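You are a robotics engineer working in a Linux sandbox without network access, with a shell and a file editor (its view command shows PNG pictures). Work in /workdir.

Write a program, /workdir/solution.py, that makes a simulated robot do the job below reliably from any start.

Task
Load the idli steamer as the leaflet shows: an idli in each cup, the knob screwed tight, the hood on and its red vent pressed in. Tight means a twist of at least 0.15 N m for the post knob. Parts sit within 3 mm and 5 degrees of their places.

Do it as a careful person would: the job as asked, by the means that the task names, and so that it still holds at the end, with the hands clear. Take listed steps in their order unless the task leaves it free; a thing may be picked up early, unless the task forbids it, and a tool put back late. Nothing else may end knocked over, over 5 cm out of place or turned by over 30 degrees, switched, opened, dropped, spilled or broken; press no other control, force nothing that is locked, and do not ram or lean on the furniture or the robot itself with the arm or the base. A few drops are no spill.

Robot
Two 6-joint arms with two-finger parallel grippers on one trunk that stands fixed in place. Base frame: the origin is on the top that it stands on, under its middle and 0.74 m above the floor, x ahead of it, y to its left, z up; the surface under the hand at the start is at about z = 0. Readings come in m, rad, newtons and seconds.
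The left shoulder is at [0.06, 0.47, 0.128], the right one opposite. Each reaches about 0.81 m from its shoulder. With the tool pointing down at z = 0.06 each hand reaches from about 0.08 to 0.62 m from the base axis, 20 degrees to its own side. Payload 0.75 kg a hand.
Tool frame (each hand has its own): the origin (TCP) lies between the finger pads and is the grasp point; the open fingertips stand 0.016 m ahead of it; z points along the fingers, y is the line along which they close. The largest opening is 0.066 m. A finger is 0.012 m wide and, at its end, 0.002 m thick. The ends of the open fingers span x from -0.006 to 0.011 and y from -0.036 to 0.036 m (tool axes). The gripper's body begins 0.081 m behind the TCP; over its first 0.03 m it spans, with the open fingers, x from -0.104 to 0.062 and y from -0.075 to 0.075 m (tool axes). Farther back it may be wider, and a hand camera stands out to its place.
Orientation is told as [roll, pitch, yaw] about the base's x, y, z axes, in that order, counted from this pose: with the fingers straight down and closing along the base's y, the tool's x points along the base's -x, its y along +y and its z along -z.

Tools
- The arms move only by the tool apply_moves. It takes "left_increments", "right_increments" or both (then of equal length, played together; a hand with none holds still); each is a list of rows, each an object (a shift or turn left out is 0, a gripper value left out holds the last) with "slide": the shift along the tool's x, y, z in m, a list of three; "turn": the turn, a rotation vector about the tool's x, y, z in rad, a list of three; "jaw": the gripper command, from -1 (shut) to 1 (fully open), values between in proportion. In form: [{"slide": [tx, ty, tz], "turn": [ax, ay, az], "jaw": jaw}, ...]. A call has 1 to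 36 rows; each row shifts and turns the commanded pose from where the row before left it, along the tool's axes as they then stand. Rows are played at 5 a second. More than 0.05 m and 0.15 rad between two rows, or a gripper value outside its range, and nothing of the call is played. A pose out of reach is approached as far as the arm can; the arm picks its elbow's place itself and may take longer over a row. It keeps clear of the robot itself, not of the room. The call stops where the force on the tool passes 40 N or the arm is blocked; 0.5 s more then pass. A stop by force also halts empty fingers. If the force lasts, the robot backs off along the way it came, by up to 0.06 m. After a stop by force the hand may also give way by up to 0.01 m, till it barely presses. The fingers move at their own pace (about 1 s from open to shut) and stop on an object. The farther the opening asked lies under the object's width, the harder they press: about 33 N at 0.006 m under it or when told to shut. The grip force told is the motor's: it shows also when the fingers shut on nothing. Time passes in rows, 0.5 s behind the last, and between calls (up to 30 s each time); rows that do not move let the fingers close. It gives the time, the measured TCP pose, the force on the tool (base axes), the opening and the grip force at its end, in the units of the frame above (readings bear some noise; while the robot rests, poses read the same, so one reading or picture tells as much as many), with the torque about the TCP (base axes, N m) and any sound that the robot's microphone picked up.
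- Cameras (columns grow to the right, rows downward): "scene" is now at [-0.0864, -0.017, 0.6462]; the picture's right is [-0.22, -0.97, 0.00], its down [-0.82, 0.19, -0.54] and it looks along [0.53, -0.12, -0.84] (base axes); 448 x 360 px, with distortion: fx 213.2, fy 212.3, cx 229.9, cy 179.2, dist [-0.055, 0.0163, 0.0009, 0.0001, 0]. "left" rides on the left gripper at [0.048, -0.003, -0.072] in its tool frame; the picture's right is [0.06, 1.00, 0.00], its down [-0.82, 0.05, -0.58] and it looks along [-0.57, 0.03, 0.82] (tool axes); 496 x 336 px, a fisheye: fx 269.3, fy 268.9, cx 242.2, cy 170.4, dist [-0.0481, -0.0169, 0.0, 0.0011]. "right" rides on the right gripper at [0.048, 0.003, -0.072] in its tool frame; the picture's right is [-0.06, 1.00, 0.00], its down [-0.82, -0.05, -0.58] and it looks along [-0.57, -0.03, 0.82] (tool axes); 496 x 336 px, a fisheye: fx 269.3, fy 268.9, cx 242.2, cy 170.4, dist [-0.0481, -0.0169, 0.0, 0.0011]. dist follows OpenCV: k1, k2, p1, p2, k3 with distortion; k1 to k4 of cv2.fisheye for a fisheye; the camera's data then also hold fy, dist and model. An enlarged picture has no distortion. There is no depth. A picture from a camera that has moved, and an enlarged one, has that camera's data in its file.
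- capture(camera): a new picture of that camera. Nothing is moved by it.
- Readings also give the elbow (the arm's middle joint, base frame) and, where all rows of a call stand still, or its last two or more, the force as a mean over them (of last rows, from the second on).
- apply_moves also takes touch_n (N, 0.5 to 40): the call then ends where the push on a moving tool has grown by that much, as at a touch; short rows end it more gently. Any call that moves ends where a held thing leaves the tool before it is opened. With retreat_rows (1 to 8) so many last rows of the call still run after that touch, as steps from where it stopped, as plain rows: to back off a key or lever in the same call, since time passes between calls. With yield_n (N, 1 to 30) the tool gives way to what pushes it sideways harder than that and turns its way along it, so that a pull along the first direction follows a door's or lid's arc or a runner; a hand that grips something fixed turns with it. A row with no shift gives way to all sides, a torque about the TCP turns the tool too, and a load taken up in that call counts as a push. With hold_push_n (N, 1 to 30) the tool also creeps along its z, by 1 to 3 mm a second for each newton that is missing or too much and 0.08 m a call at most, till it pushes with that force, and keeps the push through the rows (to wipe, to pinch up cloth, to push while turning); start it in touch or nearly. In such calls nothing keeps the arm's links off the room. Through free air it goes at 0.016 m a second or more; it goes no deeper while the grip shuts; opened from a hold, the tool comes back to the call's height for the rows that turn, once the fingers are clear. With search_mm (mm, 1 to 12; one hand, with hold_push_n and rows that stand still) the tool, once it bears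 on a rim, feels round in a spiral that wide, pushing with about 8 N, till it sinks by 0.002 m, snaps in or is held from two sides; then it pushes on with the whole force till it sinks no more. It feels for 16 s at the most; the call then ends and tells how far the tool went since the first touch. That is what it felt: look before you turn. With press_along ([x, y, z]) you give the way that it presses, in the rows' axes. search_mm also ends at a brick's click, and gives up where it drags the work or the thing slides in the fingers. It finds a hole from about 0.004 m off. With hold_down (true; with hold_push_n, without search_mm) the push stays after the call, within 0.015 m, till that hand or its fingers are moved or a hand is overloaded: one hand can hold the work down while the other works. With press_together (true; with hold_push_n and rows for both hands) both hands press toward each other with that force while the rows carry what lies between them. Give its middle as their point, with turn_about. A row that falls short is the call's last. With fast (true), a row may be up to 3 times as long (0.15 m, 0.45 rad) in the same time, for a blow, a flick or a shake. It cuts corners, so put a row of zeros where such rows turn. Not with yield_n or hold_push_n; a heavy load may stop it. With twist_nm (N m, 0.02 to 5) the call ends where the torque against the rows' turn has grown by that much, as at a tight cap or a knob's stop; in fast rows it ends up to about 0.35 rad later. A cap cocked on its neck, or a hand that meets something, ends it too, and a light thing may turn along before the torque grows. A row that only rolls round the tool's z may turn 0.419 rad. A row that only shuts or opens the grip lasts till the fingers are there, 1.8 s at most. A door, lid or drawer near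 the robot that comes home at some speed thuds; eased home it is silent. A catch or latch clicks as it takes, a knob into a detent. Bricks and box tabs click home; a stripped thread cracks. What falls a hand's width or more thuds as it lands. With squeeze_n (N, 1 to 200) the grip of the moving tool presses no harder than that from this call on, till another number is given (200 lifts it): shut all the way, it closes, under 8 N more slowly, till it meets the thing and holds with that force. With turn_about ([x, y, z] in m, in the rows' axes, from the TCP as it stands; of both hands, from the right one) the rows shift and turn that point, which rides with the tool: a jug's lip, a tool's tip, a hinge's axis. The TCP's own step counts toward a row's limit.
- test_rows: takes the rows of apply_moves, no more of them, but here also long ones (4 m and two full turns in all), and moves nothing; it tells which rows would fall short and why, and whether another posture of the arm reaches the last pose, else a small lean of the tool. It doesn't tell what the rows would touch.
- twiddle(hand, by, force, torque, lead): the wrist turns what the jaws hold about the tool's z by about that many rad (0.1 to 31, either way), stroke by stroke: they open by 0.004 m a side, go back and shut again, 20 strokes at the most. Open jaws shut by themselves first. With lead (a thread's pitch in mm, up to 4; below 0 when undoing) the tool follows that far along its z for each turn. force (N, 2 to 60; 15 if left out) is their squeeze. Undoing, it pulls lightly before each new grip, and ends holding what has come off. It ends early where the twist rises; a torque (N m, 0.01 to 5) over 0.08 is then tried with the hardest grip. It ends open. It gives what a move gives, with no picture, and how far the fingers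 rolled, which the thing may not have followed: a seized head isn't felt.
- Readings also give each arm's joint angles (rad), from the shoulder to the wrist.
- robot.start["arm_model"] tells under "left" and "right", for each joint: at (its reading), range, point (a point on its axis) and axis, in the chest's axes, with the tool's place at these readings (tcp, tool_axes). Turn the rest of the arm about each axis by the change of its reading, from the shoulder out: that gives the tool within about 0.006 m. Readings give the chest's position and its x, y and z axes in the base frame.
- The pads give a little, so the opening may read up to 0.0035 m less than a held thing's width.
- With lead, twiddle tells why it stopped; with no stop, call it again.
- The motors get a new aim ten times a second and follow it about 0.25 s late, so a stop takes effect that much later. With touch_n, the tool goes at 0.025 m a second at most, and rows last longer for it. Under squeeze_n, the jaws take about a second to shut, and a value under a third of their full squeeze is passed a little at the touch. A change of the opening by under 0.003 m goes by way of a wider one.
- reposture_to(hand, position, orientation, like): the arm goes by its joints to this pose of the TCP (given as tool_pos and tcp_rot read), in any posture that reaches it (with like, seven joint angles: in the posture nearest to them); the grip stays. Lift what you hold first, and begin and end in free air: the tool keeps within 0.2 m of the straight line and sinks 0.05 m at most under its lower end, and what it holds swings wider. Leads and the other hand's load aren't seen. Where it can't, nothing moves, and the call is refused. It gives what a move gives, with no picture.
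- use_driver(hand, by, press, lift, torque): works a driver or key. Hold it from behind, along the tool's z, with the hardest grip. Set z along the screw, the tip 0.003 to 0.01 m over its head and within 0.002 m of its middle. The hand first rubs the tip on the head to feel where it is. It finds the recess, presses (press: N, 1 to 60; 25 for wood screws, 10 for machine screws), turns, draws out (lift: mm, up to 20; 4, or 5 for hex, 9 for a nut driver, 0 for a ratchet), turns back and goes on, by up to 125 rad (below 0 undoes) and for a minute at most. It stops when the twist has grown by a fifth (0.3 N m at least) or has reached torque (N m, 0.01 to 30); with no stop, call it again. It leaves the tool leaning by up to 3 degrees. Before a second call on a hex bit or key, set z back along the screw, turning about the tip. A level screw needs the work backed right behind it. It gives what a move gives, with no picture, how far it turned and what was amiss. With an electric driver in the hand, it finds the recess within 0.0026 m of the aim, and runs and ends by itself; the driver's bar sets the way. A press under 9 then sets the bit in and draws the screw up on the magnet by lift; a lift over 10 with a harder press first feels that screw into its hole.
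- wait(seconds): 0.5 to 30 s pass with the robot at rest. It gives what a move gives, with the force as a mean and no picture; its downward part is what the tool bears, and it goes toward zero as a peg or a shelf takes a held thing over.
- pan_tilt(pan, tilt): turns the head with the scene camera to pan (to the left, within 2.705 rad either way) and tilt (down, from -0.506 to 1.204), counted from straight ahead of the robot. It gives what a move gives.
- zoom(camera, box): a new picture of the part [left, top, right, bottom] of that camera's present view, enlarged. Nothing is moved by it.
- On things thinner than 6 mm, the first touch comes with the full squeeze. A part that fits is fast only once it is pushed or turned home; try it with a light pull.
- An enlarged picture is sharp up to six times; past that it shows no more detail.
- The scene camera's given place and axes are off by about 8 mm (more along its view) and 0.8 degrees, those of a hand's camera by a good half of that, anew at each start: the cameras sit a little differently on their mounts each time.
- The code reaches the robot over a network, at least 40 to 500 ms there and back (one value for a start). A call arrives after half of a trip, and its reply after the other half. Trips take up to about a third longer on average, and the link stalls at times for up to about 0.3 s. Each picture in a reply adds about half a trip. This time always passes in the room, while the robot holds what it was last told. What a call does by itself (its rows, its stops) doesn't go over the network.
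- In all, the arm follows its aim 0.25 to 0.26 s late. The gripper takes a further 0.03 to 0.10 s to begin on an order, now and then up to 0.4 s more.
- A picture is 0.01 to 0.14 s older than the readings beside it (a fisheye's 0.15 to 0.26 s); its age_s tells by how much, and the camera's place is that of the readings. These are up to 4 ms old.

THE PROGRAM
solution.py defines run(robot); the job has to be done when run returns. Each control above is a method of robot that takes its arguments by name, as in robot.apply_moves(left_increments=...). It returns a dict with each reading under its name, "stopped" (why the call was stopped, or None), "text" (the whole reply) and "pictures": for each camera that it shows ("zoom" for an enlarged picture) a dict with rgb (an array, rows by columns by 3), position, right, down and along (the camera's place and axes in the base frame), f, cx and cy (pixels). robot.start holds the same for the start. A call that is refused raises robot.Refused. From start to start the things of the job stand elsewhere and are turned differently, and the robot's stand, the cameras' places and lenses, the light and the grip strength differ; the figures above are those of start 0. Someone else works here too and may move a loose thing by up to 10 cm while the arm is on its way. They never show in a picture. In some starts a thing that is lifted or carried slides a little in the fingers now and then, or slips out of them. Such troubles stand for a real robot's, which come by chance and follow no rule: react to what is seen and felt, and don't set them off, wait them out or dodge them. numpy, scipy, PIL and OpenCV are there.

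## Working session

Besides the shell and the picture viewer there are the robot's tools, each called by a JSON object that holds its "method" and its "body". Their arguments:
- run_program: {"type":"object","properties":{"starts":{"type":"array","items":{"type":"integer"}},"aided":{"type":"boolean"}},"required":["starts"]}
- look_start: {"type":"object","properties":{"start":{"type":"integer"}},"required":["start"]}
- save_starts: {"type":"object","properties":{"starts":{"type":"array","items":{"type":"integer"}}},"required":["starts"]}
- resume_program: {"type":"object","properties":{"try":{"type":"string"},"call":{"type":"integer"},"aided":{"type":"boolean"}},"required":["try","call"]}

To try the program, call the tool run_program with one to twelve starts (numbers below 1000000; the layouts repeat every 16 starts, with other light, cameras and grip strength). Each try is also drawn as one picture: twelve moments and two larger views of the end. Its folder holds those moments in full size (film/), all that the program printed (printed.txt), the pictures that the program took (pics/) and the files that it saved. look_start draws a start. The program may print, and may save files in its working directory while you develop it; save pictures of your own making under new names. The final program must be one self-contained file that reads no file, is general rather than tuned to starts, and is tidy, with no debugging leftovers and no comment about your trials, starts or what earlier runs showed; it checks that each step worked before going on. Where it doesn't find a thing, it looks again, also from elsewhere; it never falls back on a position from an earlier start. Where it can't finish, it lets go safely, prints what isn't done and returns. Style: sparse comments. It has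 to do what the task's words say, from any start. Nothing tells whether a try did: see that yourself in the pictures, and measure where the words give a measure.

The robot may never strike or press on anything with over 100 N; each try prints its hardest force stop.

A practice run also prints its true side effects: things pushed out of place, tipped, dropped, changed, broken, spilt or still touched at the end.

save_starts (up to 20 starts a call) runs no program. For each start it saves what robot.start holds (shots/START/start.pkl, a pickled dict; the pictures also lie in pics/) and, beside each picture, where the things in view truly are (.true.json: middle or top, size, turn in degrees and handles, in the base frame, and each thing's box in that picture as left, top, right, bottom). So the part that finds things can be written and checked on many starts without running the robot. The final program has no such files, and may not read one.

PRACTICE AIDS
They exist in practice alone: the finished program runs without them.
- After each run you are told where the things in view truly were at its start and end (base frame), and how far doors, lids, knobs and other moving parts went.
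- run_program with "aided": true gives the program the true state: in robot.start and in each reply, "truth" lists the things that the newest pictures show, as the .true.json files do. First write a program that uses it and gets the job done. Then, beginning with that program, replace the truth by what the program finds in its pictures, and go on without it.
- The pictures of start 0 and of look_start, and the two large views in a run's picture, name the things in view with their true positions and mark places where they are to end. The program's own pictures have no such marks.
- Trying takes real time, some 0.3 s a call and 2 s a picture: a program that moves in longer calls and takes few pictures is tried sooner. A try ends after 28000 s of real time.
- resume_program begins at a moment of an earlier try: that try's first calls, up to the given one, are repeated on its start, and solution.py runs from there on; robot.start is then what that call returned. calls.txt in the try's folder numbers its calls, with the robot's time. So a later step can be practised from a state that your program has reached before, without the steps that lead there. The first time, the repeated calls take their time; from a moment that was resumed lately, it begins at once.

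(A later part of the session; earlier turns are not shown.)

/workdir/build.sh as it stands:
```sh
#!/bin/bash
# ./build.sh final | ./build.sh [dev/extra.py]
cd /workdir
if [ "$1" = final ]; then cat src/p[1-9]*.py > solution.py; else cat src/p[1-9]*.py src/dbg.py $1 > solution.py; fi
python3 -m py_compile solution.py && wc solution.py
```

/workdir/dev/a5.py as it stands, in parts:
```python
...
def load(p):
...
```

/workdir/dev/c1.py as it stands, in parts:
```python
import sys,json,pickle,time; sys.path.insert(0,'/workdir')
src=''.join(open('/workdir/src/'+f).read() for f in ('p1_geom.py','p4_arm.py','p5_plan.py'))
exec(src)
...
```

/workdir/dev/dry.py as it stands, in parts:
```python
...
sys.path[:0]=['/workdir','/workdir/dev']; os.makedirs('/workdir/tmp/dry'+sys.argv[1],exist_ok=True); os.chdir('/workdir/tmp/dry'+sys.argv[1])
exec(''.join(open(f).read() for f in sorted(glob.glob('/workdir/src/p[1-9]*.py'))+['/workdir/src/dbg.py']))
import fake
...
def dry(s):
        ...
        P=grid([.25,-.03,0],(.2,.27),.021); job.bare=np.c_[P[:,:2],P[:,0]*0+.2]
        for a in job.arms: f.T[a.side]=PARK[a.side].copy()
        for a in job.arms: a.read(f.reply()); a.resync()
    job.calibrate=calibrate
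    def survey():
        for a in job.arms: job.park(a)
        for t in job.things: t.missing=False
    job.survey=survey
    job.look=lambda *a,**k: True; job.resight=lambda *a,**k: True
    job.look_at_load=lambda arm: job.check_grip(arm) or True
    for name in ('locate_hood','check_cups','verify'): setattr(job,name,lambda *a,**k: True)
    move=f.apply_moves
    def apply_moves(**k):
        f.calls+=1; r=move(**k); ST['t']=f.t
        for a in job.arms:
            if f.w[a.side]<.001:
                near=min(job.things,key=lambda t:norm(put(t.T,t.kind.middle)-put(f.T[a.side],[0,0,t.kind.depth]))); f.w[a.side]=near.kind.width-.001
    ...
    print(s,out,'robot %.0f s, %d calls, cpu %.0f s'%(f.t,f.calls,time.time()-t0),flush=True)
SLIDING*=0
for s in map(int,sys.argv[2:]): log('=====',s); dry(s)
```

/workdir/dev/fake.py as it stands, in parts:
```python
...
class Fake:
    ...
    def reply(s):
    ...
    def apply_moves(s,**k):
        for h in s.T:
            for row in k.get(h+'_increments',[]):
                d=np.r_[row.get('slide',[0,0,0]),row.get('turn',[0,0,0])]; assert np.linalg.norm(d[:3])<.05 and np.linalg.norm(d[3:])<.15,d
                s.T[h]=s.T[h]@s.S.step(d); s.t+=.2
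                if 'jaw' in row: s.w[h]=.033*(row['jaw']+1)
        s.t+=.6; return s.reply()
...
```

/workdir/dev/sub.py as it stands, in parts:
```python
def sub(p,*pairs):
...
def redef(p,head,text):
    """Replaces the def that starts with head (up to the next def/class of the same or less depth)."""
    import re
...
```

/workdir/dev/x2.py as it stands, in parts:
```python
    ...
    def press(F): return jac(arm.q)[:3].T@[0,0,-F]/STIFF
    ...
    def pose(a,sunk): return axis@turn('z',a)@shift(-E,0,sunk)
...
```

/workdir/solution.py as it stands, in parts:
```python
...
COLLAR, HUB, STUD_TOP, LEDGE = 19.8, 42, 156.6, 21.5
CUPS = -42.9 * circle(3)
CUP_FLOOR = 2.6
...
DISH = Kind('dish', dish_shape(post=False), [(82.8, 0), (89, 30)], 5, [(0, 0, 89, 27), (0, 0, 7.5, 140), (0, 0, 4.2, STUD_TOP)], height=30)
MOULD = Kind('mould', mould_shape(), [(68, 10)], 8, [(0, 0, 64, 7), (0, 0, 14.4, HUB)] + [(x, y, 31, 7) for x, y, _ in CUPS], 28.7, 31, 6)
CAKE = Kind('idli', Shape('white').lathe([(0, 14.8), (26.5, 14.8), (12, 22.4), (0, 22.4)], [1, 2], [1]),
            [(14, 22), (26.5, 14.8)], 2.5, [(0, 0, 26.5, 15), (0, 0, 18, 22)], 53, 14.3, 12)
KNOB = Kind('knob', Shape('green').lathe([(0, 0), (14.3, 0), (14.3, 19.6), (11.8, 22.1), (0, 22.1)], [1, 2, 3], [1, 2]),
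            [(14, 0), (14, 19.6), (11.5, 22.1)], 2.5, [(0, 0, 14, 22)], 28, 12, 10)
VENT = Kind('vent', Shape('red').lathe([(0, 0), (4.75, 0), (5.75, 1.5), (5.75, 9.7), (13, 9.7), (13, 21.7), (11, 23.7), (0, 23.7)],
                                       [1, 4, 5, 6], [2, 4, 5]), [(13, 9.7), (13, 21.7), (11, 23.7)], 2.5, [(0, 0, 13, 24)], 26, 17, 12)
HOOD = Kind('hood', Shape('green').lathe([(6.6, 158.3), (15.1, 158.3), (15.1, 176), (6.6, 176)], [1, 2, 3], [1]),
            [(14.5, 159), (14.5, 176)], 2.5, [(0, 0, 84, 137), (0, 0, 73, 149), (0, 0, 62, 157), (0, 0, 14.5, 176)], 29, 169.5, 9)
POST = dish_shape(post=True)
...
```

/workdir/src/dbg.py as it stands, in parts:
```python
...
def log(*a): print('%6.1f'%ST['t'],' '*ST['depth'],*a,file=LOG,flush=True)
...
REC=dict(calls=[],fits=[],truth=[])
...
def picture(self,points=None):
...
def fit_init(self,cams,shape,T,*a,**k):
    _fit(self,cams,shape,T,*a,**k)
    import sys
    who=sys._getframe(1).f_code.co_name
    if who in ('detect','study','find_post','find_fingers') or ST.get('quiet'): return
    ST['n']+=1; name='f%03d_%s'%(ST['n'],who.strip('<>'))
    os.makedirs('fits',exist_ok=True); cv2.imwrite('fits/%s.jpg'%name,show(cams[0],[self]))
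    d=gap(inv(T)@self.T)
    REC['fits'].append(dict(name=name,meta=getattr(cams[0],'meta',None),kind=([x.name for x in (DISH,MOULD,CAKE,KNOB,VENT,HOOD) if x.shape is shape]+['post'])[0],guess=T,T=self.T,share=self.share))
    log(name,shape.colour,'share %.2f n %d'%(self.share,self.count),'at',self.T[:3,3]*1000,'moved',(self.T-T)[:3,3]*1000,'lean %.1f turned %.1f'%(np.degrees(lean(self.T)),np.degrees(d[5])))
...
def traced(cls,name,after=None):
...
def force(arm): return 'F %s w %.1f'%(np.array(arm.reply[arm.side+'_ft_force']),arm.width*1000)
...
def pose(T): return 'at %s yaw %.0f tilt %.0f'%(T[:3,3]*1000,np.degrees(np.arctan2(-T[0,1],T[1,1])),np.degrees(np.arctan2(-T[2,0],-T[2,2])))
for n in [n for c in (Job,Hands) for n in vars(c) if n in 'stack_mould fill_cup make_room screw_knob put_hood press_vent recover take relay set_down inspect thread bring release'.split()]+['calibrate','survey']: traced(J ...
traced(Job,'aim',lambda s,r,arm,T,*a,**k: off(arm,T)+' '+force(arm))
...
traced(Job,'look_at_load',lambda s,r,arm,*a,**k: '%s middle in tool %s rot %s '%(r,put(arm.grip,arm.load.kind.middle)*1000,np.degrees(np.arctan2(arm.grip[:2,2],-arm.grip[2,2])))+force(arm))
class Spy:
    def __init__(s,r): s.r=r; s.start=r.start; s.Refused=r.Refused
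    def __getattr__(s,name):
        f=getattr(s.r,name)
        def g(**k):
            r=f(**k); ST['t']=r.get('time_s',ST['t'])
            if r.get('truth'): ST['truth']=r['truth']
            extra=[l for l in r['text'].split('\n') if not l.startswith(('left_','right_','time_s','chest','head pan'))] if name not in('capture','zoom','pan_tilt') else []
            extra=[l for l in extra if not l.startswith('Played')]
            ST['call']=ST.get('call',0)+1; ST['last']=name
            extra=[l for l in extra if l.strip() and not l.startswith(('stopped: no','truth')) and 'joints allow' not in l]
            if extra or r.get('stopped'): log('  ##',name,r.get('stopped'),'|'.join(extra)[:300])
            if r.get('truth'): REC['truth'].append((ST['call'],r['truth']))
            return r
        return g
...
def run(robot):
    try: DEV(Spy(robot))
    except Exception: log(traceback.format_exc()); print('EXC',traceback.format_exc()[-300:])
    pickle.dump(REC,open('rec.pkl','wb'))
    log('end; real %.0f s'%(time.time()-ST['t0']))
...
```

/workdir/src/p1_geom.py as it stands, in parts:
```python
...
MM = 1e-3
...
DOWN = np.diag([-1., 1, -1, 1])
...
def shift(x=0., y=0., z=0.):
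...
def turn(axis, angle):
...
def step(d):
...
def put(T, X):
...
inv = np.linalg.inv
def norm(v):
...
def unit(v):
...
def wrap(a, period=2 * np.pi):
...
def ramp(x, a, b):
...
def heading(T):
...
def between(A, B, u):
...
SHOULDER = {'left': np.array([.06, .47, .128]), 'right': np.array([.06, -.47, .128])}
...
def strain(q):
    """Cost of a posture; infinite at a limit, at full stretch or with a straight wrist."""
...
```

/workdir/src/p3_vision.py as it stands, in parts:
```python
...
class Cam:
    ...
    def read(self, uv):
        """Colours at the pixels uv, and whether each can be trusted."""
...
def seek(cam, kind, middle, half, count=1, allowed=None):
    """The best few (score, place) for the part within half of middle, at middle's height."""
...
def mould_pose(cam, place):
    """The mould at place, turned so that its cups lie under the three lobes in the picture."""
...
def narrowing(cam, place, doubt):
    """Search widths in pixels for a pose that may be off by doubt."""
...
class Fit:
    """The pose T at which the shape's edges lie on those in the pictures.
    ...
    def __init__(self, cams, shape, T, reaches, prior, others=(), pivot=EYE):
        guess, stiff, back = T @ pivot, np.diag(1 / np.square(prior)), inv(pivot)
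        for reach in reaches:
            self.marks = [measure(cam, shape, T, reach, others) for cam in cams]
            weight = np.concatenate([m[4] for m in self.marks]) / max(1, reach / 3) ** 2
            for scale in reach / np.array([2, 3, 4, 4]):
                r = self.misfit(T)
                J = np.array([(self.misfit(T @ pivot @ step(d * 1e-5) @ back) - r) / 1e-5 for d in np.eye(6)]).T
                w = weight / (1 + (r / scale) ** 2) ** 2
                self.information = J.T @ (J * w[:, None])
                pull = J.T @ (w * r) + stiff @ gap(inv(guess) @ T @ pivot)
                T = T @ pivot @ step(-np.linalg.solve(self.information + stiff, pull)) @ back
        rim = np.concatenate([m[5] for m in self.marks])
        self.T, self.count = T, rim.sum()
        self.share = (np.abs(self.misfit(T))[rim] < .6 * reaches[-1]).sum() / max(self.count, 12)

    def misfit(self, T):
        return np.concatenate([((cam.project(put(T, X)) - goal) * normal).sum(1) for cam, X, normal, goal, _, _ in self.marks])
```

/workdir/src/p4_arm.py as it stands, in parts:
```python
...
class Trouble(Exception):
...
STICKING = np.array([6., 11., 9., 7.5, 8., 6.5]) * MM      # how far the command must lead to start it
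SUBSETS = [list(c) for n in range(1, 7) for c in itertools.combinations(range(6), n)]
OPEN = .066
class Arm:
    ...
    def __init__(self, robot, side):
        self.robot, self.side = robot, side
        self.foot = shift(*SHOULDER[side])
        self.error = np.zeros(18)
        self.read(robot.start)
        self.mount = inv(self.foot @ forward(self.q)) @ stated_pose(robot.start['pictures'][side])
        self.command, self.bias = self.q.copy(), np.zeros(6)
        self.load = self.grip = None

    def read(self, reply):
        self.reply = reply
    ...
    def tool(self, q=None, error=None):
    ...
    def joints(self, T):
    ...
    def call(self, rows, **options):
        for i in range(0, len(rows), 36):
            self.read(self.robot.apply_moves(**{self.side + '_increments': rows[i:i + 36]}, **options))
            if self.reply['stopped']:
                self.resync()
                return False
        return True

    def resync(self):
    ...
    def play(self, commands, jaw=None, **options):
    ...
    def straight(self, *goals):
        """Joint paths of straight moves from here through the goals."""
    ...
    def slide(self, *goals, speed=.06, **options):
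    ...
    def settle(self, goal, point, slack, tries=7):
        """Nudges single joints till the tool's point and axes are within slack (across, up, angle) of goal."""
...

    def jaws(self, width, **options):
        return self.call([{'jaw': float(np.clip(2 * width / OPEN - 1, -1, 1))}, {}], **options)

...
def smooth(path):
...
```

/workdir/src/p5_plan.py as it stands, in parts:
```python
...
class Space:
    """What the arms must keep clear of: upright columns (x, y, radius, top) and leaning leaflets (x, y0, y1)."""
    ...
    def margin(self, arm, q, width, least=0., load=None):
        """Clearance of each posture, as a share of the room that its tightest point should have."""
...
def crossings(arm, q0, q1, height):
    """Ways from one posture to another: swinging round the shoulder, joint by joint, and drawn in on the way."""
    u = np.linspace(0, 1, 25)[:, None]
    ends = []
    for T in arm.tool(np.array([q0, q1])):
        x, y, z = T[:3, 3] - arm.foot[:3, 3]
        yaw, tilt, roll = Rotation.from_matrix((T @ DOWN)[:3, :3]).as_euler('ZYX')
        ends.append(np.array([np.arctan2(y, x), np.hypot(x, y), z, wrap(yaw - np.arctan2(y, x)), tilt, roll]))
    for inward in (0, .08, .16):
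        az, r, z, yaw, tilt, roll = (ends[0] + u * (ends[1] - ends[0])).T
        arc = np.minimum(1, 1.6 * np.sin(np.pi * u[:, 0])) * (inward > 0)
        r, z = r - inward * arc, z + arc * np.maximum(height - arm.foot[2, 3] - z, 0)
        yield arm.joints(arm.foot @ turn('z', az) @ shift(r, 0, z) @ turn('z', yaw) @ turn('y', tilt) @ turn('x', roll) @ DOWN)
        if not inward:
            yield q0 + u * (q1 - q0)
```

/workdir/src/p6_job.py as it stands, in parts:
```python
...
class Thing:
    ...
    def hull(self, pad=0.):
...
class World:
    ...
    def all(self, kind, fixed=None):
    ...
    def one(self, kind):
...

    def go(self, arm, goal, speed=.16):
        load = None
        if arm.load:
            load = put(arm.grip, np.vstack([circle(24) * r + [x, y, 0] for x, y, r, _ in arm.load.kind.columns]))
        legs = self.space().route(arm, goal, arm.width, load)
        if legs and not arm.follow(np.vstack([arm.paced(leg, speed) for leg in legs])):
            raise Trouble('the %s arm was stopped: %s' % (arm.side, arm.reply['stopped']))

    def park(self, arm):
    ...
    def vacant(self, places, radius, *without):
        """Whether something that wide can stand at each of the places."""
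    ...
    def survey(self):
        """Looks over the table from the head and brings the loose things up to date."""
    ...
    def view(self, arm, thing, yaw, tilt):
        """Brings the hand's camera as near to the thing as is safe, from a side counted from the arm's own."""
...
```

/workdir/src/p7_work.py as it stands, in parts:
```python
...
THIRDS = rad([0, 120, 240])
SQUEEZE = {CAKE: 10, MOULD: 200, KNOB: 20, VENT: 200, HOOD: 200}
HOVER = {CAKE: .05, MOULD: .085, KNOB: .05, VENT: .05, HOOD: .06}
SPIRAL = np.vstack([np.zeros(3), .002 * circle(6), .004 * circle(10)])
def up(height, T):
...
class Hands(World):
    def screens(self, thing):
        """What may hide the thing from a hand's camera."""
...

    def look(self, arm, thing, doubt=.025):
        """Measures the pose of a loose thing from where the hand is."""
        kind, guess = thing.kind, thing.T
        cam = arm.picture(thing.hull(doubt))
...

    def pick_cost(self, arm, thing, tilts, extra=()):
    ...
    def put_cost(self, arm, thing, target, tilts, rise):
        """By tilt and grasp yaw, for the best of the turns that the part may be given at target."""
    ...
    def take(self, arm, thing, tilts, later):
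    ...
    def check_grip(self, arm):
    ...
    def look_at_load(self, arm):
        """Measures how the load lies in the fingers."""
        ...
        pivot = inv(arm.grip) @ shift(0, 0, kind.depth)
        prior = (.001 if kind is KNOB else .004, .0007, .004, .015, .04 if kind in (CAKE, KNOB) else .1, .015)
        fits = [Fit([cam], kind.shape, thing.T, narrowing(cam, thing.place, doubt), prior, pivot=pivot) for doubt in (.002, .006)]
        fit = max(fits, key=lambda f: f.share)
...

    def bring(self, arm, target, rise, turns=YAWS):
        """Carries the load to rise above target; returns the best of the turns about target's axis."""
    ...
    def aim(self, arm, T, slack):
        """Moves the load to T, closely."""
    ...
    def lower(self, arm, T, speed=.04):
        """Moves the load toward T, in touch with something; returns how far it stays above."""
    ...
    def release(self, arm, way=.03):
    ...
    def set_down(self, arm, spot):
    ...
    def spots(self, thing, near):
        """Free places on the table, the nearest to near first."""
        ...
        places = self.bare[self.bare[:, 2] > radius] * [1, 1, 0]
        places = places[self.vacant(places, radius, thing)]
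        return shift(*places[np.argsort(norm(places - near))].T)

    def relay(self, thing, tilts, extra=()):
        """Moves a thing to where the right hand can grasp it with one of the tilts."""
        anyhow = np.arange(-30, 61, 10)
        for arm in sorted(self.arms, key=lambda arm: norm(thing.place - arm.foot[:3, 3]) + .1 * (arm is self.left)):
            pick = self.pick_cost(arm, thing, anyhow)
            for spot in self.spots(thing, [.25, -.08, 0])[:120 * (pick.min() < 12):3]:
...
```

```bash
cd /workdir && cp -r src tmp/src_v1 && python3 - <<'E'
import sys; sys.path.insert(0,'dev')
from sub import *
sub('p4_arm.py',
("SUBSETS =","STIFFNESS = np.array([43, 265, 227, 10, 37, 10.4])         # N m for each rad that it trails\nSUBSETS ="),
("""        self.load = self.grip = None
""","""        self.load = self.grip = None
        self.heard = []
"""),
("""            if self.reply['stopped']:
                self.resync()""","""            self.heard += [word for word in ('snap', 'pop', 'crack') if word in self.reply['text'].partition('heard:')[2].split('\\n')[0]]
            if self.reply['stopped']:
                self.resync()"""),
("""    def jaws(self, width""",'''    def press(self, force):
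        """Bears straight down from where the tool is, with that force and no other."""
        rise = (self.tool(self.q + 1e-4 * np.eye(6))[:, 2, 3] - self.tool()[2, 3]) / 1e-4
        goal = self.q + self.bias - force * rise / STIFFNESS
        return self.play(self.command + np.outer([.4, .8, 1], goal - self.command))

    def roll(self, angle, pace, **options):
        """Turns the last joint alone, by at most pace a row."""
        rows = int(abs(angle) / pace) + 1
        return self.play(self.command + np.outer(np.arange(1, rows + 1) * angle / rows, np.eye(6)[5]), **options)

    def jaws(self, width'''))
sub('p3_vision.py',("""        self.share = (np.abs(self.misfit(T))[rim] < .6 * reaches[-1]).sum() / max(self.count, 12)
""","""        self.share = (np.abs(self.misfit(T))[rim] < .6 * reaches[-1]).sum() / max(self.count, 12)
        self.good = self.share > (.7 if shape.glossy else .55)
"""))
redef('p7_work.py','    def look(self, arm, thing, doubt=.025):','''
    def sight(self, arm, thing, doubt, cam=None):
        """The pose of a thing as the hand's camera sees it, sought within doubt of its known place; or None."""
        kind, fits = thing.kind, []
        cam = cam or arm.picture(None if kind is DISH else thing.hull(doubt))
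        tip = .03 if kind is CAKE and not thing.fixed else .005
        prior = (.008, .008, .002 if thing.fixed or kind is CAKE else .0012, tip, tip, .1 if kind is MOULD else .001)
        places = [thing.place] + [place for _, place in (seek(cam, kind, thing.place, doubt) if doubt > .01 else [])]
        for place in places[::-1]:
            guess = shift(*place - thing.place) @ thing.T
            if kind is MOULD and norm(place - thing.place) > .015:
                guess = guess @ turn('z', wrap(heading(mould_pose(cam, place)) - heading(guess), 2 * np.pi / 3))
            fits.append(Fit([cam], POST if kind is DISH else kind.shape, guess, narrowing(cam, place + kind.middle, min(doubt, .006)),
                            prior, self.screens(thing), shift(*kind.middle)))
            if fits[-1].share > .85:
                break
        fit = max(fits, key=lambda f: f.share)
        return fit.T if fit.good else None

    def look(self, arm, thing, doubt=.025, cam=None):
        """Brings a thing's pose up to date; the whole steamer goes with any part that is on it."""
        T = self.sight(arm, thing, doubt, cam)
        if T is not None and thing.fixed:
            self.move_steamer(thing, T)
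        elif T is not None:
            thing.T = T
        return T is not None
''')
sub('p7_work.py',("""        prior = (.001 if kind is KNOB else .004, .0007, .004, .015, .04 if kind in (CAKE, KNOB) else .1, .015)
""","""        prior = (.002 if kind is KNOB else .004, .0007, .004, .015, .04 if kind in (CAKE, KNOB) else .1, .015)
"""),
("""        anyhow = np.arange(-30, 61, 10)
""","""        anyhow = np.arange(-30, 61, 10)
        self.survey()
"""),
("""        places = places[self.vacant(places, radius, thing)]
""","""        places = places[self.vacant(places, radius, thing) & (places[:, 0] > .1)]
"""),
("KNOB: 20,","KNOB: 200,"))
sub('p6_job.py',("""    def go(self, arm, goal, speed=.16):""",'''    def move_steamer(self, part, T):
        """Shifts and turns all that is put together so that the part comes to T."""
        middle = put(part.T, part.kind.middle)
        moved = shift(*put(T, part.kind.middle)) @ turn('z', heading(T @ inv(part.T))) @ shift(*-middle)
        for thing in self.things:
            if thing.fixed:
                thing.T = moved @ thing.T

    def go(self, arm, goal, speed=.16):'''))
E
cat > src/p8_steps.py <<'E'


# ------------------------------------------------------------------ the job

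PITCH = .00125
ROLL_LIMIT = 2.7


class Job(Hands):

    def __init__(self, robot):
        super().__init__(robot)
        self.tiers = []

    def find(self, kind):
        """The loose things of a kind."""
        if not any(not t.missing for t in self.all(kind, fixed=False)):
            self.survey()
        found = [t for t in self.all(kind, fixed=False) if not t.missing]
        if not found:
            raise Trouble('no %s was found' % kind.name)
        return found

    def inspect(self):
        """Measures where the steamer stands."""
        arm, dish = self.right, self.one(DISH)
        for yaw, tilt in ((-25, 25), (20, 35)):
            if self.view(arm, dish, yaw, tilt):
                cam = arm.picture()
                if self.look(arm, (self.tiers or [dish])[-1], .025, cam):
                    self.look(arm, dish, .003, cam)
                    return
        raise Trouble('the steamer is not where it was')

    def thread(self, arm, seat, top, depth, slack):
        """Lowers the load by depth into or over what it meets at the height top above seat."""
        for offset in SPIRAL:
            there = shift(*offset) @ seat
            self.aim(arm, up(top + .0025, there), slack)
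            if self.lower(arm, up(top - depth, there), speed=.02) < depth / 2:
                return there
            self.lower(arm, up(top + .006, there))
            self.look_at_load(arm)
        raise Trouble('the %s does not go on' % arm.load.kind.name)

    def stack_mould(self):
        arm, dish, tilts = self.right, self.one(DISH), np.arange(35, 56, 5)
        height = (COLLAR + HUB * len(self.tiers)) * MM
        top = STUD_TOP * MM - height
        later = self.put_cost(arm, self.find(MOULD)[0], up(height, dish.T), tilts, top + .015)
        mould = min(self.find(MOULD), key=lambda t: norm(t.place - SHOULDER['right']))
        if norm(mould.place - SHOULDER['right']) > .735 or not (self.pick_cost(arm, mould, tilts) + later).min() < later.min() + 3:
            self.relay(mould, tilts)
        self.inspect()
        self.take(arm, mould, tilts, later)
        seat = up(height, dish.T)
        seat = seat @ self.bring(arm, seat, top + .015, THIRDS)
        seat = self.thread(arm, seat, top, .012, (.0006, .001, .012))
        if self.lower(arm, up(-.002, seat)) > .005 and self.lower(arm, up(-.012, seat)) > .015:
            self.lower(arm, up(top + .01, seat))
            raise Trouble('the mould does not go down the post')
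        self.release(arm, .06)
        mould.T, mould.fixed = seat, True
        self.tiers.append(mould)
        self.look(arm, mould, .007)

    def cups(self):
        return [self.tiers[-1].T @ shift(*(cup + [0, 0, CUP_FLOOR]) * MM) for cup in CUPS]

    def full_stack(self):
        """Stand-ins for the steamer when it is loaded."""
        top = up((COLLAR + 2 * HUB) * MM, self.one(DISH).T)
        return [Thing(MOULD, top)] + [Thing(CAKE, top @ shift(*(cup + [0, 0, CUP_FLOOR]) * MM)) for cup in CUPS]

    def fill_cup(self):
        arm, mould, tilts = self.right, self.tiers[-1], np.arange(-25, 26, 5)
        loose = self.find(CAKE)
        empty = [i for i, cup in enumerate(self.cups()) if all(norm(t.place - cup[:3, 3]) > .02 for t in self.all(CAKE, fixed=True))]
        index, later = max(((i, self.put_cost(arm, loose[0], self.cups()[i], tilts, .035)) for i in empty), key=lambda o: o[1].min())
        # Those that the growing stack will hem in go first.
        costs = [(self.pick_cost(arm, t, tilts) + later).min() - min(self.pick_cost(arm, t, tilts[::2], self.full_stack()).min(), 8)
                 for t in loose]
        idli = loose[np.argmin(costs)]
        if not np.isfinite(min(costs)):
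            self.relay(idli, tilts[[later.argmin()]])
        self.take(arm, idli, tilts, later)
        outward = unit(self.cups()[index][:3, 3] - mould.place) * [1, 1, 0]
        turned = self.bring(arm, shift(*.006 * outward) @ self.cups()[index], .035)
        self.look(arm, mould, .007)
        seat = self.cups()[index] @ turned
        arm.slide(up(.008, shift(*.004 * outward) @ seat) @ inv(arm.grip))
        self.aim(arm, up(.002, shift(*.0005 * outward) @ seat), (.0008, .001, .04))
        self.release(arm, .04)
        idli.T, idli.fixed = seat, True
        cam = arm.picture()
        self.look(arm, mould, .004, cam)
        self.sight(arm, idli, .004, cam)

    def make_room(self):
        """The knob and the vent are moved now if the loaded steamer would be in the way of taking them."""
        for kind, tilts in ((KNOB, np.zeros(1)), (VENT, np.arange(0, 31, 10))):
            thing = self.find(kind)[0]
            extra = self.full_stack() + ([Thing(HOOD, up(LEDGE * MM, self.one(DISH).T))] if kind is VENT else [])
            if self.pick_cost(self.right, thing, tilts, extra).min() > 4:
                self.relay(thing, tilts, extra)

    def set_knob(self):
        arm, knob, tilts = self.right, self.find(KNOB)[0], np.zeros(1)
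        dish = self.one(DISH)
        later = self.put_cost(arm, knob, up(STUD_TOP * MM, dish.T), tilts, .035)
        if not (self.pick_cost(arm, knob, tilts) + later).min() < 12:
            self.relay(knob, tilts)
        self.take(arm, knob, tilts, later)
        turned = self.bring(arm, up(STUD_TOP * MM, dish.T), .035)
        self.look(arm, self.tiers[-1], .007)
        seat = up(STUD_TOP * MM, dish.T) @ turned
        self.aim(arm, up(.003, seat), (.0005, .001, .012))
        self.lower(arm, up(-.004, seat), speed=.015)

    def stroke(self, arm):
        """Turns the knob as far as the wrist goes, bearing down so that the dish stays; False where the twist rose."""
        while arm.q[5] < ROLL_LIMIT - .1:
            arm.press(13)
            if not arm.roll(min(ROLL_LIMIT - arm.q[5], 2.8), .15, twist_nm=.13):
                return False
        arm.press(0)
        return True

    def regrip(self, arm, knob):
        arm.load = None
        arm.jaws(.054)
        arm.roll(-ROLL_LIMIT - arm.q[5], .4)
        cam = arm.picture(knob.hull(.012))
        T = self.sight(arm, knob, .005, cam)
        if T is None:
            raise Trouble('the knob is not to be seen on the post')
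        knob.T = T
        goal = shift(*put(T, KNOB.middle)) @ turn('z', heading(arm.tool() @ DOWN)) @ DOWN @ shift(-.001, 0, -KNOB.depth)
        arm.settle(goal, [0, 0, KNOB.depth], (.001, .0015, .025))
        arm.jaws(0)
        arm.load, arm.grip = knob, inv(arm.tool()) @ knob.T
        self.check_grip(arm)

    def screw_knob(self):
        arm, knob = self.right, self.one(KNOB)
        for _ in range(14):
            if not self.stroke(arm):
                break
            self.check_grip(arm)
            knob.fixed = True
            self.regrip(arm, knob)
        self.tighten(arm)
        arm.press(0)
        self.release(arm, .04)
        self.sight(arm, knob, .005)

    def tighten(self, arm):
        arm.press(18)
        arm.roll(.3, .02, twist_nm=.3)

    def put_hood(self):
        arm, hood, dish, tilts = self.right, self.find(HOOD)[0], self.one(DISH), np.arange(40, 61, 5)
        rise = .165
        later = self.put_cost(arm, hood, up(LEDGE * MM, dish.T), tilts, rise)
        self.inspect()
        self.take(arm, hood, tilts, later)
        seat = up(LEDGE * MM, dish.T)
        seat = seat @ self.bring(arm, seat, rise)
        self.aim(arm, up(.03, seat), (.001, .002, .01))
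        self.look_at_load(arm)
        self.aim(arm, up(.012, seat), (.0006, .001, .01))
        self.lower(arm, up(-.001, seat), speed=.02)
        self.release(arm, .06)
        hood.T, hood.fixed = seat, True
        self.look(arm, hood, .007)

    def press_vent(self):
        arm, vent, hood, tilts = self.right, self.find(VENT)[0], self.one(HOOD), np.arange(0, 31, 10)
        later = self.put_cost(arm, vent, up(.176, hood.T), tilts, .03)
        if not (self.pick_cost(arm, vent, tilts) + later).min() < 12:
            self.relay(vent, tilts)
        self.take(arm, vent, tilts, later)
        turned = self.bring(arm, up(.176, hood.T), .03)
        self.look(arm, hood, .007)
        seat = self.thread(arm, up(.1663, hood.T) @ turned, .0097, .008, (.0005, .001, .015))
        arm.press(15)
        arm.press(0)
        self.release(arm, .04)
        vent.T, vent.fixed = seat, True
        self.sight(arm, vent, .005)

    def recover(self):
        for arm in self.arms:
            if arm.load:
                self.check_grip(arm)
                self.set_down(arm, self.spots(arm.load, [.25, -.08, 0])[0])
            arm.jaws(OPEN)
        if self.marks:
            self.survey()

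    def attempt(self, action):
        for left in range(4, -1, -1):
            try:
                return action()
            except Trouble as trouble:
                print('%s; %s' % (trouble, 'trying again' if left else 'giving up'))
                self.recover()
                if not left:
                    raise

    def steps(self):
        tier = [self.stack_mould] + [self.fill_cup] * 3
        return [self.calibrate, self.make_room] + tier * 3 + [self.set_knob, self.screw_knob, self.put_hood, self.press_vent]


def run(robot):
    job = Job(robot)
    for action in job.steps():
        job.attempt(action)
    job.park(job.right)
E
python3 - <<'E'
s=open('/workdir/src/dbg.py').read()
s=s.replace("'stack_mould fill_cup make_room screw_knob put_hood press_vent recover take relay set_down inspect thread bring release'","'stack_mould fill_cup make_room set_knob screw_knob put_hood press_vent recover take relay set_down inspect thread bring release'")
s=s.replace("""    who=sys._getframe(1).f_code.co_name
""","""    who=sys._getframe(1).f_code.co_name
    if who=='<listcomp>': who=sys._getframe(2).f_code.co_name
""")
s=s.replace("class Spy:","""def tr(*names): return str([(t['centre'],t['yaw'])+((t['tilt'],) if t['tilt'] else ()) for n in names for t in ST['truth'] if t['name']==n])
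def wrist(a): return 'q6 %.2f Mz %.2f '%(a.q[5],a.reply[a.side+'_moment'][2])+force(a)+' tcp %s '%(a.tool()[:3,3]*1000)+tr('steamer dish','post knob')
traced(Arm,'press',lambda s,r,*a,**k: '%s '%a+wrist(s))
traced(Arm,'roll',lambda s,r,*a,**k: wrist(s))
KINDS={k.name:k for k in (DISH,MOULD,CAKE,KNOB,VENT,HOOD)}
class Saver(pickle.Pickler):
    def persistent_id(s,o): return o.name if isinstance(o,Kind) else 'robot' if isinstance(o,Spy) else 'class '+o.__name__ if isinstance(o,type) and o in (Job,Arm,Thing,Cam) else None
def snapshot(job):
    n=ST.get('call',0); os.makedirs('snap',exist_ok=True); log('snapshot',n)
    Saver(open('snap/%d.pkl'%n,'wb')).dump((job,job.robot.start,ST['t']))
def restore(robot,run,call):
    class Loader(pickle.Unpickler):
        def persistent_load(s,p): return robot if p=='robot' else globals()[p[6:]] if p.startswith('class ') else KINDS[p]
    job,robot.start,ST['t']=Loader(open('/workdir/runs/%s/snap/%d.pkl'%(run,call),'rb')).load(); ST['call']=call
    return job
_attempt=Job.attempt
def attempt(self,action):
    snapshot(self); return _attempt(self,action)
Job.attempt=attempt
class Spy:""")
s=s.replace("""    pickle.dump(REC,open""","""    try: log('TRUTH',tr('steamer dish','idli mould','idli','post knob','steamer hood','steam vent'))
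    except Exception: pass
    pickle.dump(REC,open""")
open('/workdir/src/dbg.py','w').write(s)
s=open('/workdir/dev/dry.py').read()
s=s.replace("job.look=lambda *a,**k: True; job.resight=lambda *a,**k: True","job.sight=lambda arm,thing,*a,**k: thing.T")
open('/workdir/dev/dry.py','w').write(s)
s=open('/workdir/dev/fake.py').read()
s=s.replace("np.linalg.norm(d[3:])<.15,d","(np.linalg.norm(d[3:])<.1501 or np.linalg.norm(d[:5])<1e-9 and abs(d[5])<.41),d")
open('/workdir/dev/fake.py','w').write(s)
E
./build.sh && OMP_NUM_THREADS=1 python3 dev/dry.py a 0 3 2>&1 | tail -5
```

```text
 1594  9892 79980 solution.py
0 stack_mould: no clear way for the right arm robot 209 s, 99 calls, cpu 10 s
3 ok robot 790 s, 414 calls, cpu 12 s
```

```bash
cd /workdir && wc -l src/*.py && grep -n "def " src/p8_steps.py | head -30 && awk '/===== 0/{f=1} /===== 3/{f=0} f' tmp/drya/dbg.txt | cut -c1-150 | tail -22
```

```text
  107 src/dbg.py
  132 src/p1_geom.py
  141 src/p2_shapes.py
  193 src/p3_vision.py
  171 src/p4_arm.py
  123 src/p5_plan.py
  315 src/p6_job.py
  192 src/p7_work.py
  220 src/p8_steps.py
 1594 total
11:    def __init__(self, robot):
15:    def find(self, kind):
24:    def inspect(self):
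35:    def thread(self, arm, seat, top, depth, slack):
46:    def stack_mould(self):
67:    def cups(self):
70:    def full_stack(self):
75:    def fill_cup(self):
99:    def make_room(self):
107:    def set_knob(self):
120:    def stroke(self, arm):
129:    def regrip(self, arm, knob):
144:    def screw_knob(self):
157:    def tighten(self, arm):
161:    def put_hood(self):
177:    def press_vent(self):
192:    def recover(self):
201:    def attempt(self, action):
211:    def steps(self):
216:def run(robot):
 146.2   > release right 
 149.2  > fill_cup
 149.2   > take right idli[ 119. -229.    0.]  
 155.2    go right at [ 124.3 -208.5   72.6] yaw 76 tilt -20 off [-0.  0.  0.]
 162.0   > bring right [ 420.7 -266.3   64.4] 
 169.2    go right at [ 424.7 -267.2  125. ] yaw -13 tilt -20 off [ 0. -0.  0.]
 171.6   aim off [ 0. -0.  0.] [0. 0. 0.] F [0 0 0] w 52.0
 171.6   > release right 
 174.6  > fill_cup
 174.6   > take right idli[ 410. -541.    4.]  
 177.8    go right at [ 394.4 -537.1   78.2] yaw -14 tilt 15 off [-0. -0. -0.]
 184.6   > bring right [ 351.3 -217.7   64.4] 
 188.6    go right at [ 348.9 -219.7  125.3] yaw 40 tilt 15 off [-0.  0.  0.]
 191.0   aim off [0. 0. 0.] [ 0. -0.  0.] F [0 0 0] w 52.0
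 191.0   > release right 
 194.0  > stack_mould
 194.0   > inspect
 196.4    go right at [ 343.7 -233.   130.9] yaw 11 tilt 25 off [0. 0. 0.]
 196.4   > take right mould[474. 122.   0.]  
 201.0    go right at [405.2  93.3  83.2] yaw 23 tilt 55 off [0. 0. 0.]
 208.6   > bring right [ 400.  -222.   103.8]  
 208.6     !! TROUBLE no clear way for the right arm
```

```bash
cd /workdir && cat > dev/h1.py <<'E'
import sys
src=open('/workdir/dev/dry.py').read().replace("SLIDING*=0","""SLIDING*=0
_route=Space.route
def route(self,arm,goal,width,load=None):
    try: return _route(self,arm,goal,width,load)
    except Trouble:
        start=arm.tool(); z0,z1=start[2,3],goal[2,3]; print('start',pose(start),arm.q.round(2).tolist(),'goal',pose(goal))
        for height in [min(z0, z1), *np.arange(min(z0, z1) + .025, .43, .025)]:
            ends = [next((T for T in shift(0, 0, np.linspace(max(height - z, 0), 0, 6)) @ P if np.isfinite(strain(arm.joints(T)))), P) for P, z in ((start, z0), (goal, z1))]
            u, _, down = arm.straight(*ends, goal); out=[]
            for across in crossings(arm, u[-1], down[0], height):
                ok=list(map(smooth, (u, across, down)))
                if all(ok): s=self.margin(arm, across, width, .015, load); out.append('%.2f@%d'%(s.min(),s.argmin()))
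                else: out.append(str(ok))
            print('%.3f'%height,[round(e[2,3],3) for e in ends],out)
        raise
Space.route=route
""")
exec(src)
E
OMP_NUM_THREADS=1 python3 dev/h1.py a 0
```

```text
start at [469.3 120.5  59.4] yaw 23 tilt 55 [1.11, 1.06, 0.68, -0.86, 0.79, 1.14] goal at [ 395.5 -224.1  206. ] yaw 25 tilt 55
0.059 [np.float64(0.059), np.float64(0.206)] ['-4.76@6', '-2.71@7', '-3.89@6', '-2.84@3']
0.084 [np.float64(0.084), np.float64(0.206)] ['-4.24@7', '-2.17@6', '-3.83@5', '-2.84@3']
0.109 [np.float64(0.109), np.float64(0.206)] ['-3.59@7', '-1.49@5', '-3.22@3', '-2.84@3']
0.134 [np.float64(0.119), np.float64(0.206)] ['-3.29@6', '-0.95@5', '-3.06@5', '-2.69@2']
0.159 [np.float64(0.119), np.float64(0.206)] ['-3.29@6', '-0.95@5', '-2.35@3', '-2.11@3']
0.184 [np.float64(0.109), np.float64(0.206)] ['-3.59@7', '-1.49@5', '-1.75@3', '-1.96@2']
0.209 [np.float64(0.119), np.float64(0.209)] ['-3.29@6', '-0.95@5', '-1.37@2', '-1.49@2']
0.234 [np.float64(0.094), np.float64(0.234)] ['-3.74@7', '-1.69@6', '-1.37@2', '-1.61@2']
0.259 [np.float64(0.099), np.float64(0.259)] ['-3.29@6', '-1.26@4', '-0.66@2', '-1.20@2']
0.284 [np.float64(0.104), np.float64(0.284)] ['-2.80@6', '-0.98@5', '-0.50@1', '-1.17@1']
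0.309 [np.float64(0.109), np.float64(0.309)] ['-2.37@5', '-0.91@4', '-0.50@1', '-0.91@1']
0.334 [np.float64(0.114), np.float64(0.334)] ['-2.11@4', '-0.60@3', '-0.25@1', '-0.44@1']
0.359 [np.float64(0.119), np.float64(0.359)] ['-1.60@4', '-0.23@4', '0.23@1', '-0.40@1']
0.384 [np.float64(0.124), np.float64(0.384)] ['-1.38@4', '-0.18@3', '0.35@1', '0.26@1']
0.409 [np.float64(0.059), np.float64(0.409)] ['-3.10@5', '-1.62@4', '-0.50@1', '-1.17@1']
0 stack_mould: no clear way for the right arm robot 209 s, 99 calls, cpu 8 s
```

```bash
cd /workdir && python3 - <<'E'
import sys; sys.path.insert(0,'dev')
from sub import *
sub('p5_plan.py',("""    for inward in (0, .08, .16):
        az, r, z, yaw, tilt, roll = (ends[0] + u * (ends[1] - ends[0])).T
        arc = np.minimum(1, 1.6 * np.sin(np.pi * u[:, 0])) * (inward > 0)
""","""    for inward, delay in ((0, 0), (.08, 0), (.12, .2), (.2, .15)):
        az, r, z, yaw, tilt, roll = (ends[0] + ramp(u, delay, 1 - delay) * (ends[1] - ends[0])).T
        arc = np.minimum(1, 1.6 * np.sin(np.pi * u[:, 0])) * (inward > 0)
"""))
E
./build.sh; (OMP_NUM_THREADS=1 python3 dev/dry.py a 0 1 2 3 4 5 6 7 > tmp/a.txt 2>&1 &  OMP_NUM_THREADS=1 python3 dev/dry.py b 8 9 10 11 12 13 14 15 > tmp/b.txt 2>&1; wait); cat tmp/a.txt tmp/b.txt
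```

```text
 1594  9902 80038 solution.py
0 stack_mould: no clear way for the right arm robot 210 s, 99 calls, cpu 8 s
1 ok robot 741 s, 401 calls, cpu 12 s
2 ok robot 754 s, 402 calls, cpu 11 s
3 ok robot 793 s, 414 calls, cpu 10 s
4 fill_cup: no clear way for the right arm robot 165 s, 78 calls, cpu 6 s
5 ok robot 768 s, 403 calls, cpu 11 s
6 ok robot 752 s, 403 calls, cpu 12 s
7 ok robot 753 s, 403 calls, cpu 11 s
8 ok robot 752 s, 402 calls, cpu 13 s
9 ok robot 780 s, 413 calls, cpu 12 s
10 ok robot 757 s, 402 calls, cpu 11 s
11 ok robot 756 s, 402 calls, cpu 10 s
12 ok robot 747 s, 401 calls, cpu 10 s
13 ok robot 758 s, 404 calls, cpu 11 s
14 ok robot 756 s, 402 calls, cpu 10 s
15 ok robot 759 s, 403 calls, cpu 11 s
```

```bash
cd /workdir && sed -i 's/\[round(e\[2,3\],3) for e in ends\]/[float(round(e[2,3],3)) for e in ends]/' dev/h1.py && OMP_NUM_THREADS=1 python3 dev/h1.py a 0 4 | cut -c1-170 | sed -n '1p;11,19p;24,34p'; tail -6 tmp/drya/dbg.txt | cut -c1-120
```

```text
start at [469.3 120.5  59.4] yaw 23 tilt 55 [1.11, 1.06, 0.68, -0.86, 0.79, 1.14] goal at [ 395.5 -224.1  206. ] yaw 25 tilt 55
0.284 [0.104, 0.284] ['-2.80@6', '-0.98@5', '-0.50@1', '-0.01@2', '-0.49@1']
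0.309 [0.109, 0.309] ['-2.37@5', '-0.91@4', '-0.50@1', '0.17@1', '-0.49@1']
0.334 [0.114, 0.334] ['-2.11@4', '-0.60@3', '-0.25@1', '0.17@1', '-0.49@1']
0.359 [0.119, 0.359] ['-1.60@4', '-0.23@4', '0.23@1', '0.17@1', '-0.13@1']
0.384 [0.124, 0.384] ['-1.38@4', '-0.18@3', '0.35@1', '0.51@1', '0.24@1']
0.409 [0.059, 0.409] ['-3.10@5', '-1.62@4', '-0.50@1', '[True, False, True]', '-0.49@1']
0 stack_mould: no clear way for the right arm robot 210 s, 99 calls, cpu 8 s
start at [ 288.5 -275.6   55.1] yaw 43 tilt -10 [0.71, 0.09, 2.08, -0.01, 1.15, -0.04] goal at [399.2 -65.6 125.5] yaw 98 tilt -10
0.055 [0.055, 0.126] ['-0.86@21', '-0.88@15', '-0.68@21', '-0.35@23', '-0.29@22']
0.180 [0.18, 0.158] ['-0.34@21', '-0.14@19', '-0.17@23', '-0.22@23', '0.00@23']
0.205 [0.205, 0.157] ['-0.27@22', '-0.09@21', '-0.00@23', '-0.13@23', '0.08@23']
0.230 [0.23, 0.146] ['-0.40@21', '-0.18@21', '-0.00@23', '-0.15@23', '0.00@23']
0.255 [0.255, 0.151] ['-0.27@22', '-0.19@21', '-0.00@23', '-0.13@23', '0.22@23']
0.280 [0.28, 0.156] ['-0.18@21', '-0.08@21', '0.24@23', '-0.03@23', '0.22@23']
0.305 [0.255, 0.126] ['-0.40@21', '-0.45@21', '-0.00@23', '-0.21@23', '0.00@23']
0.330 [0.275, 0.126] ['-0.40@21', '-0.46@21', '-0.00@23', '-0.13@23', '0.14@23']
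0.355 [0.295, 0.126] ['-0.40@21', '-0.46@21', '[True, False, True]', '[True, False, True]', '[True, False, True]']
0.380 [0.25, 0.126] ['-0.40@21', '-0.45@21', '[True, False, True]', '[True, False, True]', '[True, False, True]']
0.405 [0.265, 0.126] ['-0.40@21', '-0.45@21', '[True, False, True]', '[True, False, True]', '[True, False, True]']
4 fill_cup: no clear way for the right arm robot 165 s, 78 calls, cpu 6 s
 151.8   > release right 
 155.4  > fill_cup
 155.4   > take right idli[ 287. -277.    4.]  
 158.4    go right at [ 294.9 -269.7   79.4] yaw 43 tilt -10 off [ 0. -0.  0.]
 165.2   > bring right [399.4 -67.7  64.4] 
 165.2     !! TROUBLE no clear way for the right arm
```

```bash
cd /workdir && cp tmp/src_v1/p5_plan.py src/p5_plan.py && python3 - <<'E'
import sys; sys.path.insert(0,'dev')
from sub import *
redef('p5_plan.py','    def route(self, arm, goal, width, load=None):','''
    def climb(self, arm, P, height, width, load):
        """Two joint paths from P to that height: straight up, then drawn in and tipped if the arm is too short."""
        top = next((T for T in shift(0, 0, np.linspace(max(height - P[2, 3], 0), 0, 6)) @ P if np.isfinite(strain(arm.joints(T)))), P)
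        first, short = arm.joints(between(P, top, np.linspace(0, 1, 12))), height - top[2, 3]
        toward = unit((P[:3, 3] - arm.foot[:3, 3]) * [1, 1, 0])
        options = [(.3, first[-1:])]
        for inward, tip in itertools.product((0, .06, .12), (0, .25, .5)) if short > .01 else ():
            T = step([0, 0, 0, *np.cross(toward, [0, 0, tip])]) @ top
            T[:3, 3] = top[:3, 3] - inward * toward + [0, 0, short]
            leg = arm.joints(between(top, T, np.linspace(0, 1, 8)))
            if smooth(leg) and np.isfinite(strain(leg[-1])):
                options.append((min(self.margin(arm, leg, width, .008, load).min(), 1) - inward - .3 * tip, leg))
        return first, max(options, key=lambda option: option[0])[1]

    def route(self, arm, goal, width, load=None):
        """Joint paths up, across and down to goal, as low as there is room for."""
        start, best = arm.tool(), (0, None)
        for height in np.arange(min(start[2, 3], goal[2, 3], .42), .43, .025):
            (rise, leave), (sink, arrive) = (self.climb(arm, P, height, width, load) for P in (start, goal))
            for across in crossings(arm, leave[-1], arrive[-1], height):
                legs = [leg for leg in (rise, leave, across, arrive[::-1], sink[::-1]) if not np.ptp(leg, axis=0).max() < 1e-3]
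                if all(map(smooth, legs)):
                    share = self.margin(arm, across, width, .015, load)
                    # The ends may be tighter than is asked of the way between them.
                    near = [np.clip(s + 12 * norm(arm.tool(across)[:, :3, 3] - P[:3, 3]) + .6 * norm(across - q), .05, 1)
                            for s, P, q in ((.8 * share[0], start, rise[0]), (.8 * share[-1], goal, sink[0]))]
                    score = (share / np.minimum(*near)).min()
                    if score >= 1:
                        return legs
                    best = max(best, (score, legs), key=lambda option: option[0])
        if best[0] < .55:
            raise Trouble('no clear way for the %s arm' % arm.side)
        return best[1]
''')
E
./build.sh; (OMP_NUM_THREADS=1 python3 dev/dry.py a 0 1 2 3 4 5 6 7 > tmp/a.txt 2>&1 &  OMP_NUM_THREADS=1 python3 dev/dry.py b 8 9 10 11 12 13 14 15 > tmp/b.txt 2>&1; wait); cat tmp/a.txt tmp/b.txt
```

```text
 1605 10015 80889 solution.py
0 ok robot 715 s, 387 calls, cpu 12 s
1 ok robot 741 s, 401 calls, cpu 13 s
2 ok robot 754 s, 402 calls, cpu 12 s
3 ok robot 791 s, 414 calls, cpu 11 s
4 ok robot 782 s, 415 calls, cpu 12 s
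5 ok robot 765 s, 403 calls, cpu 12 s
6 ok robot 751 s, 403 calls, cpu 12 s
7 ok robot 751 s, 403 calls, cpu 12 s
8 ok robot 751 s, 402 calls, cpu 13 s
9 ok robot 778 s, 413 calls, cpu 12 s
10 ok robot 759 s, 402 calls, cpu 12 s
11 ok robot 752 s, 401 calls, cpu 11 s
12 ok robot 747 s, 401 calls, cpu 12 s
13 ok robot 757 s, 404 calls, cpu 14 s
14 ok robot 753 s, 402 calls, cpu 11 s
15 ok robot 756 s, 403 calls, cpu 12 s
```

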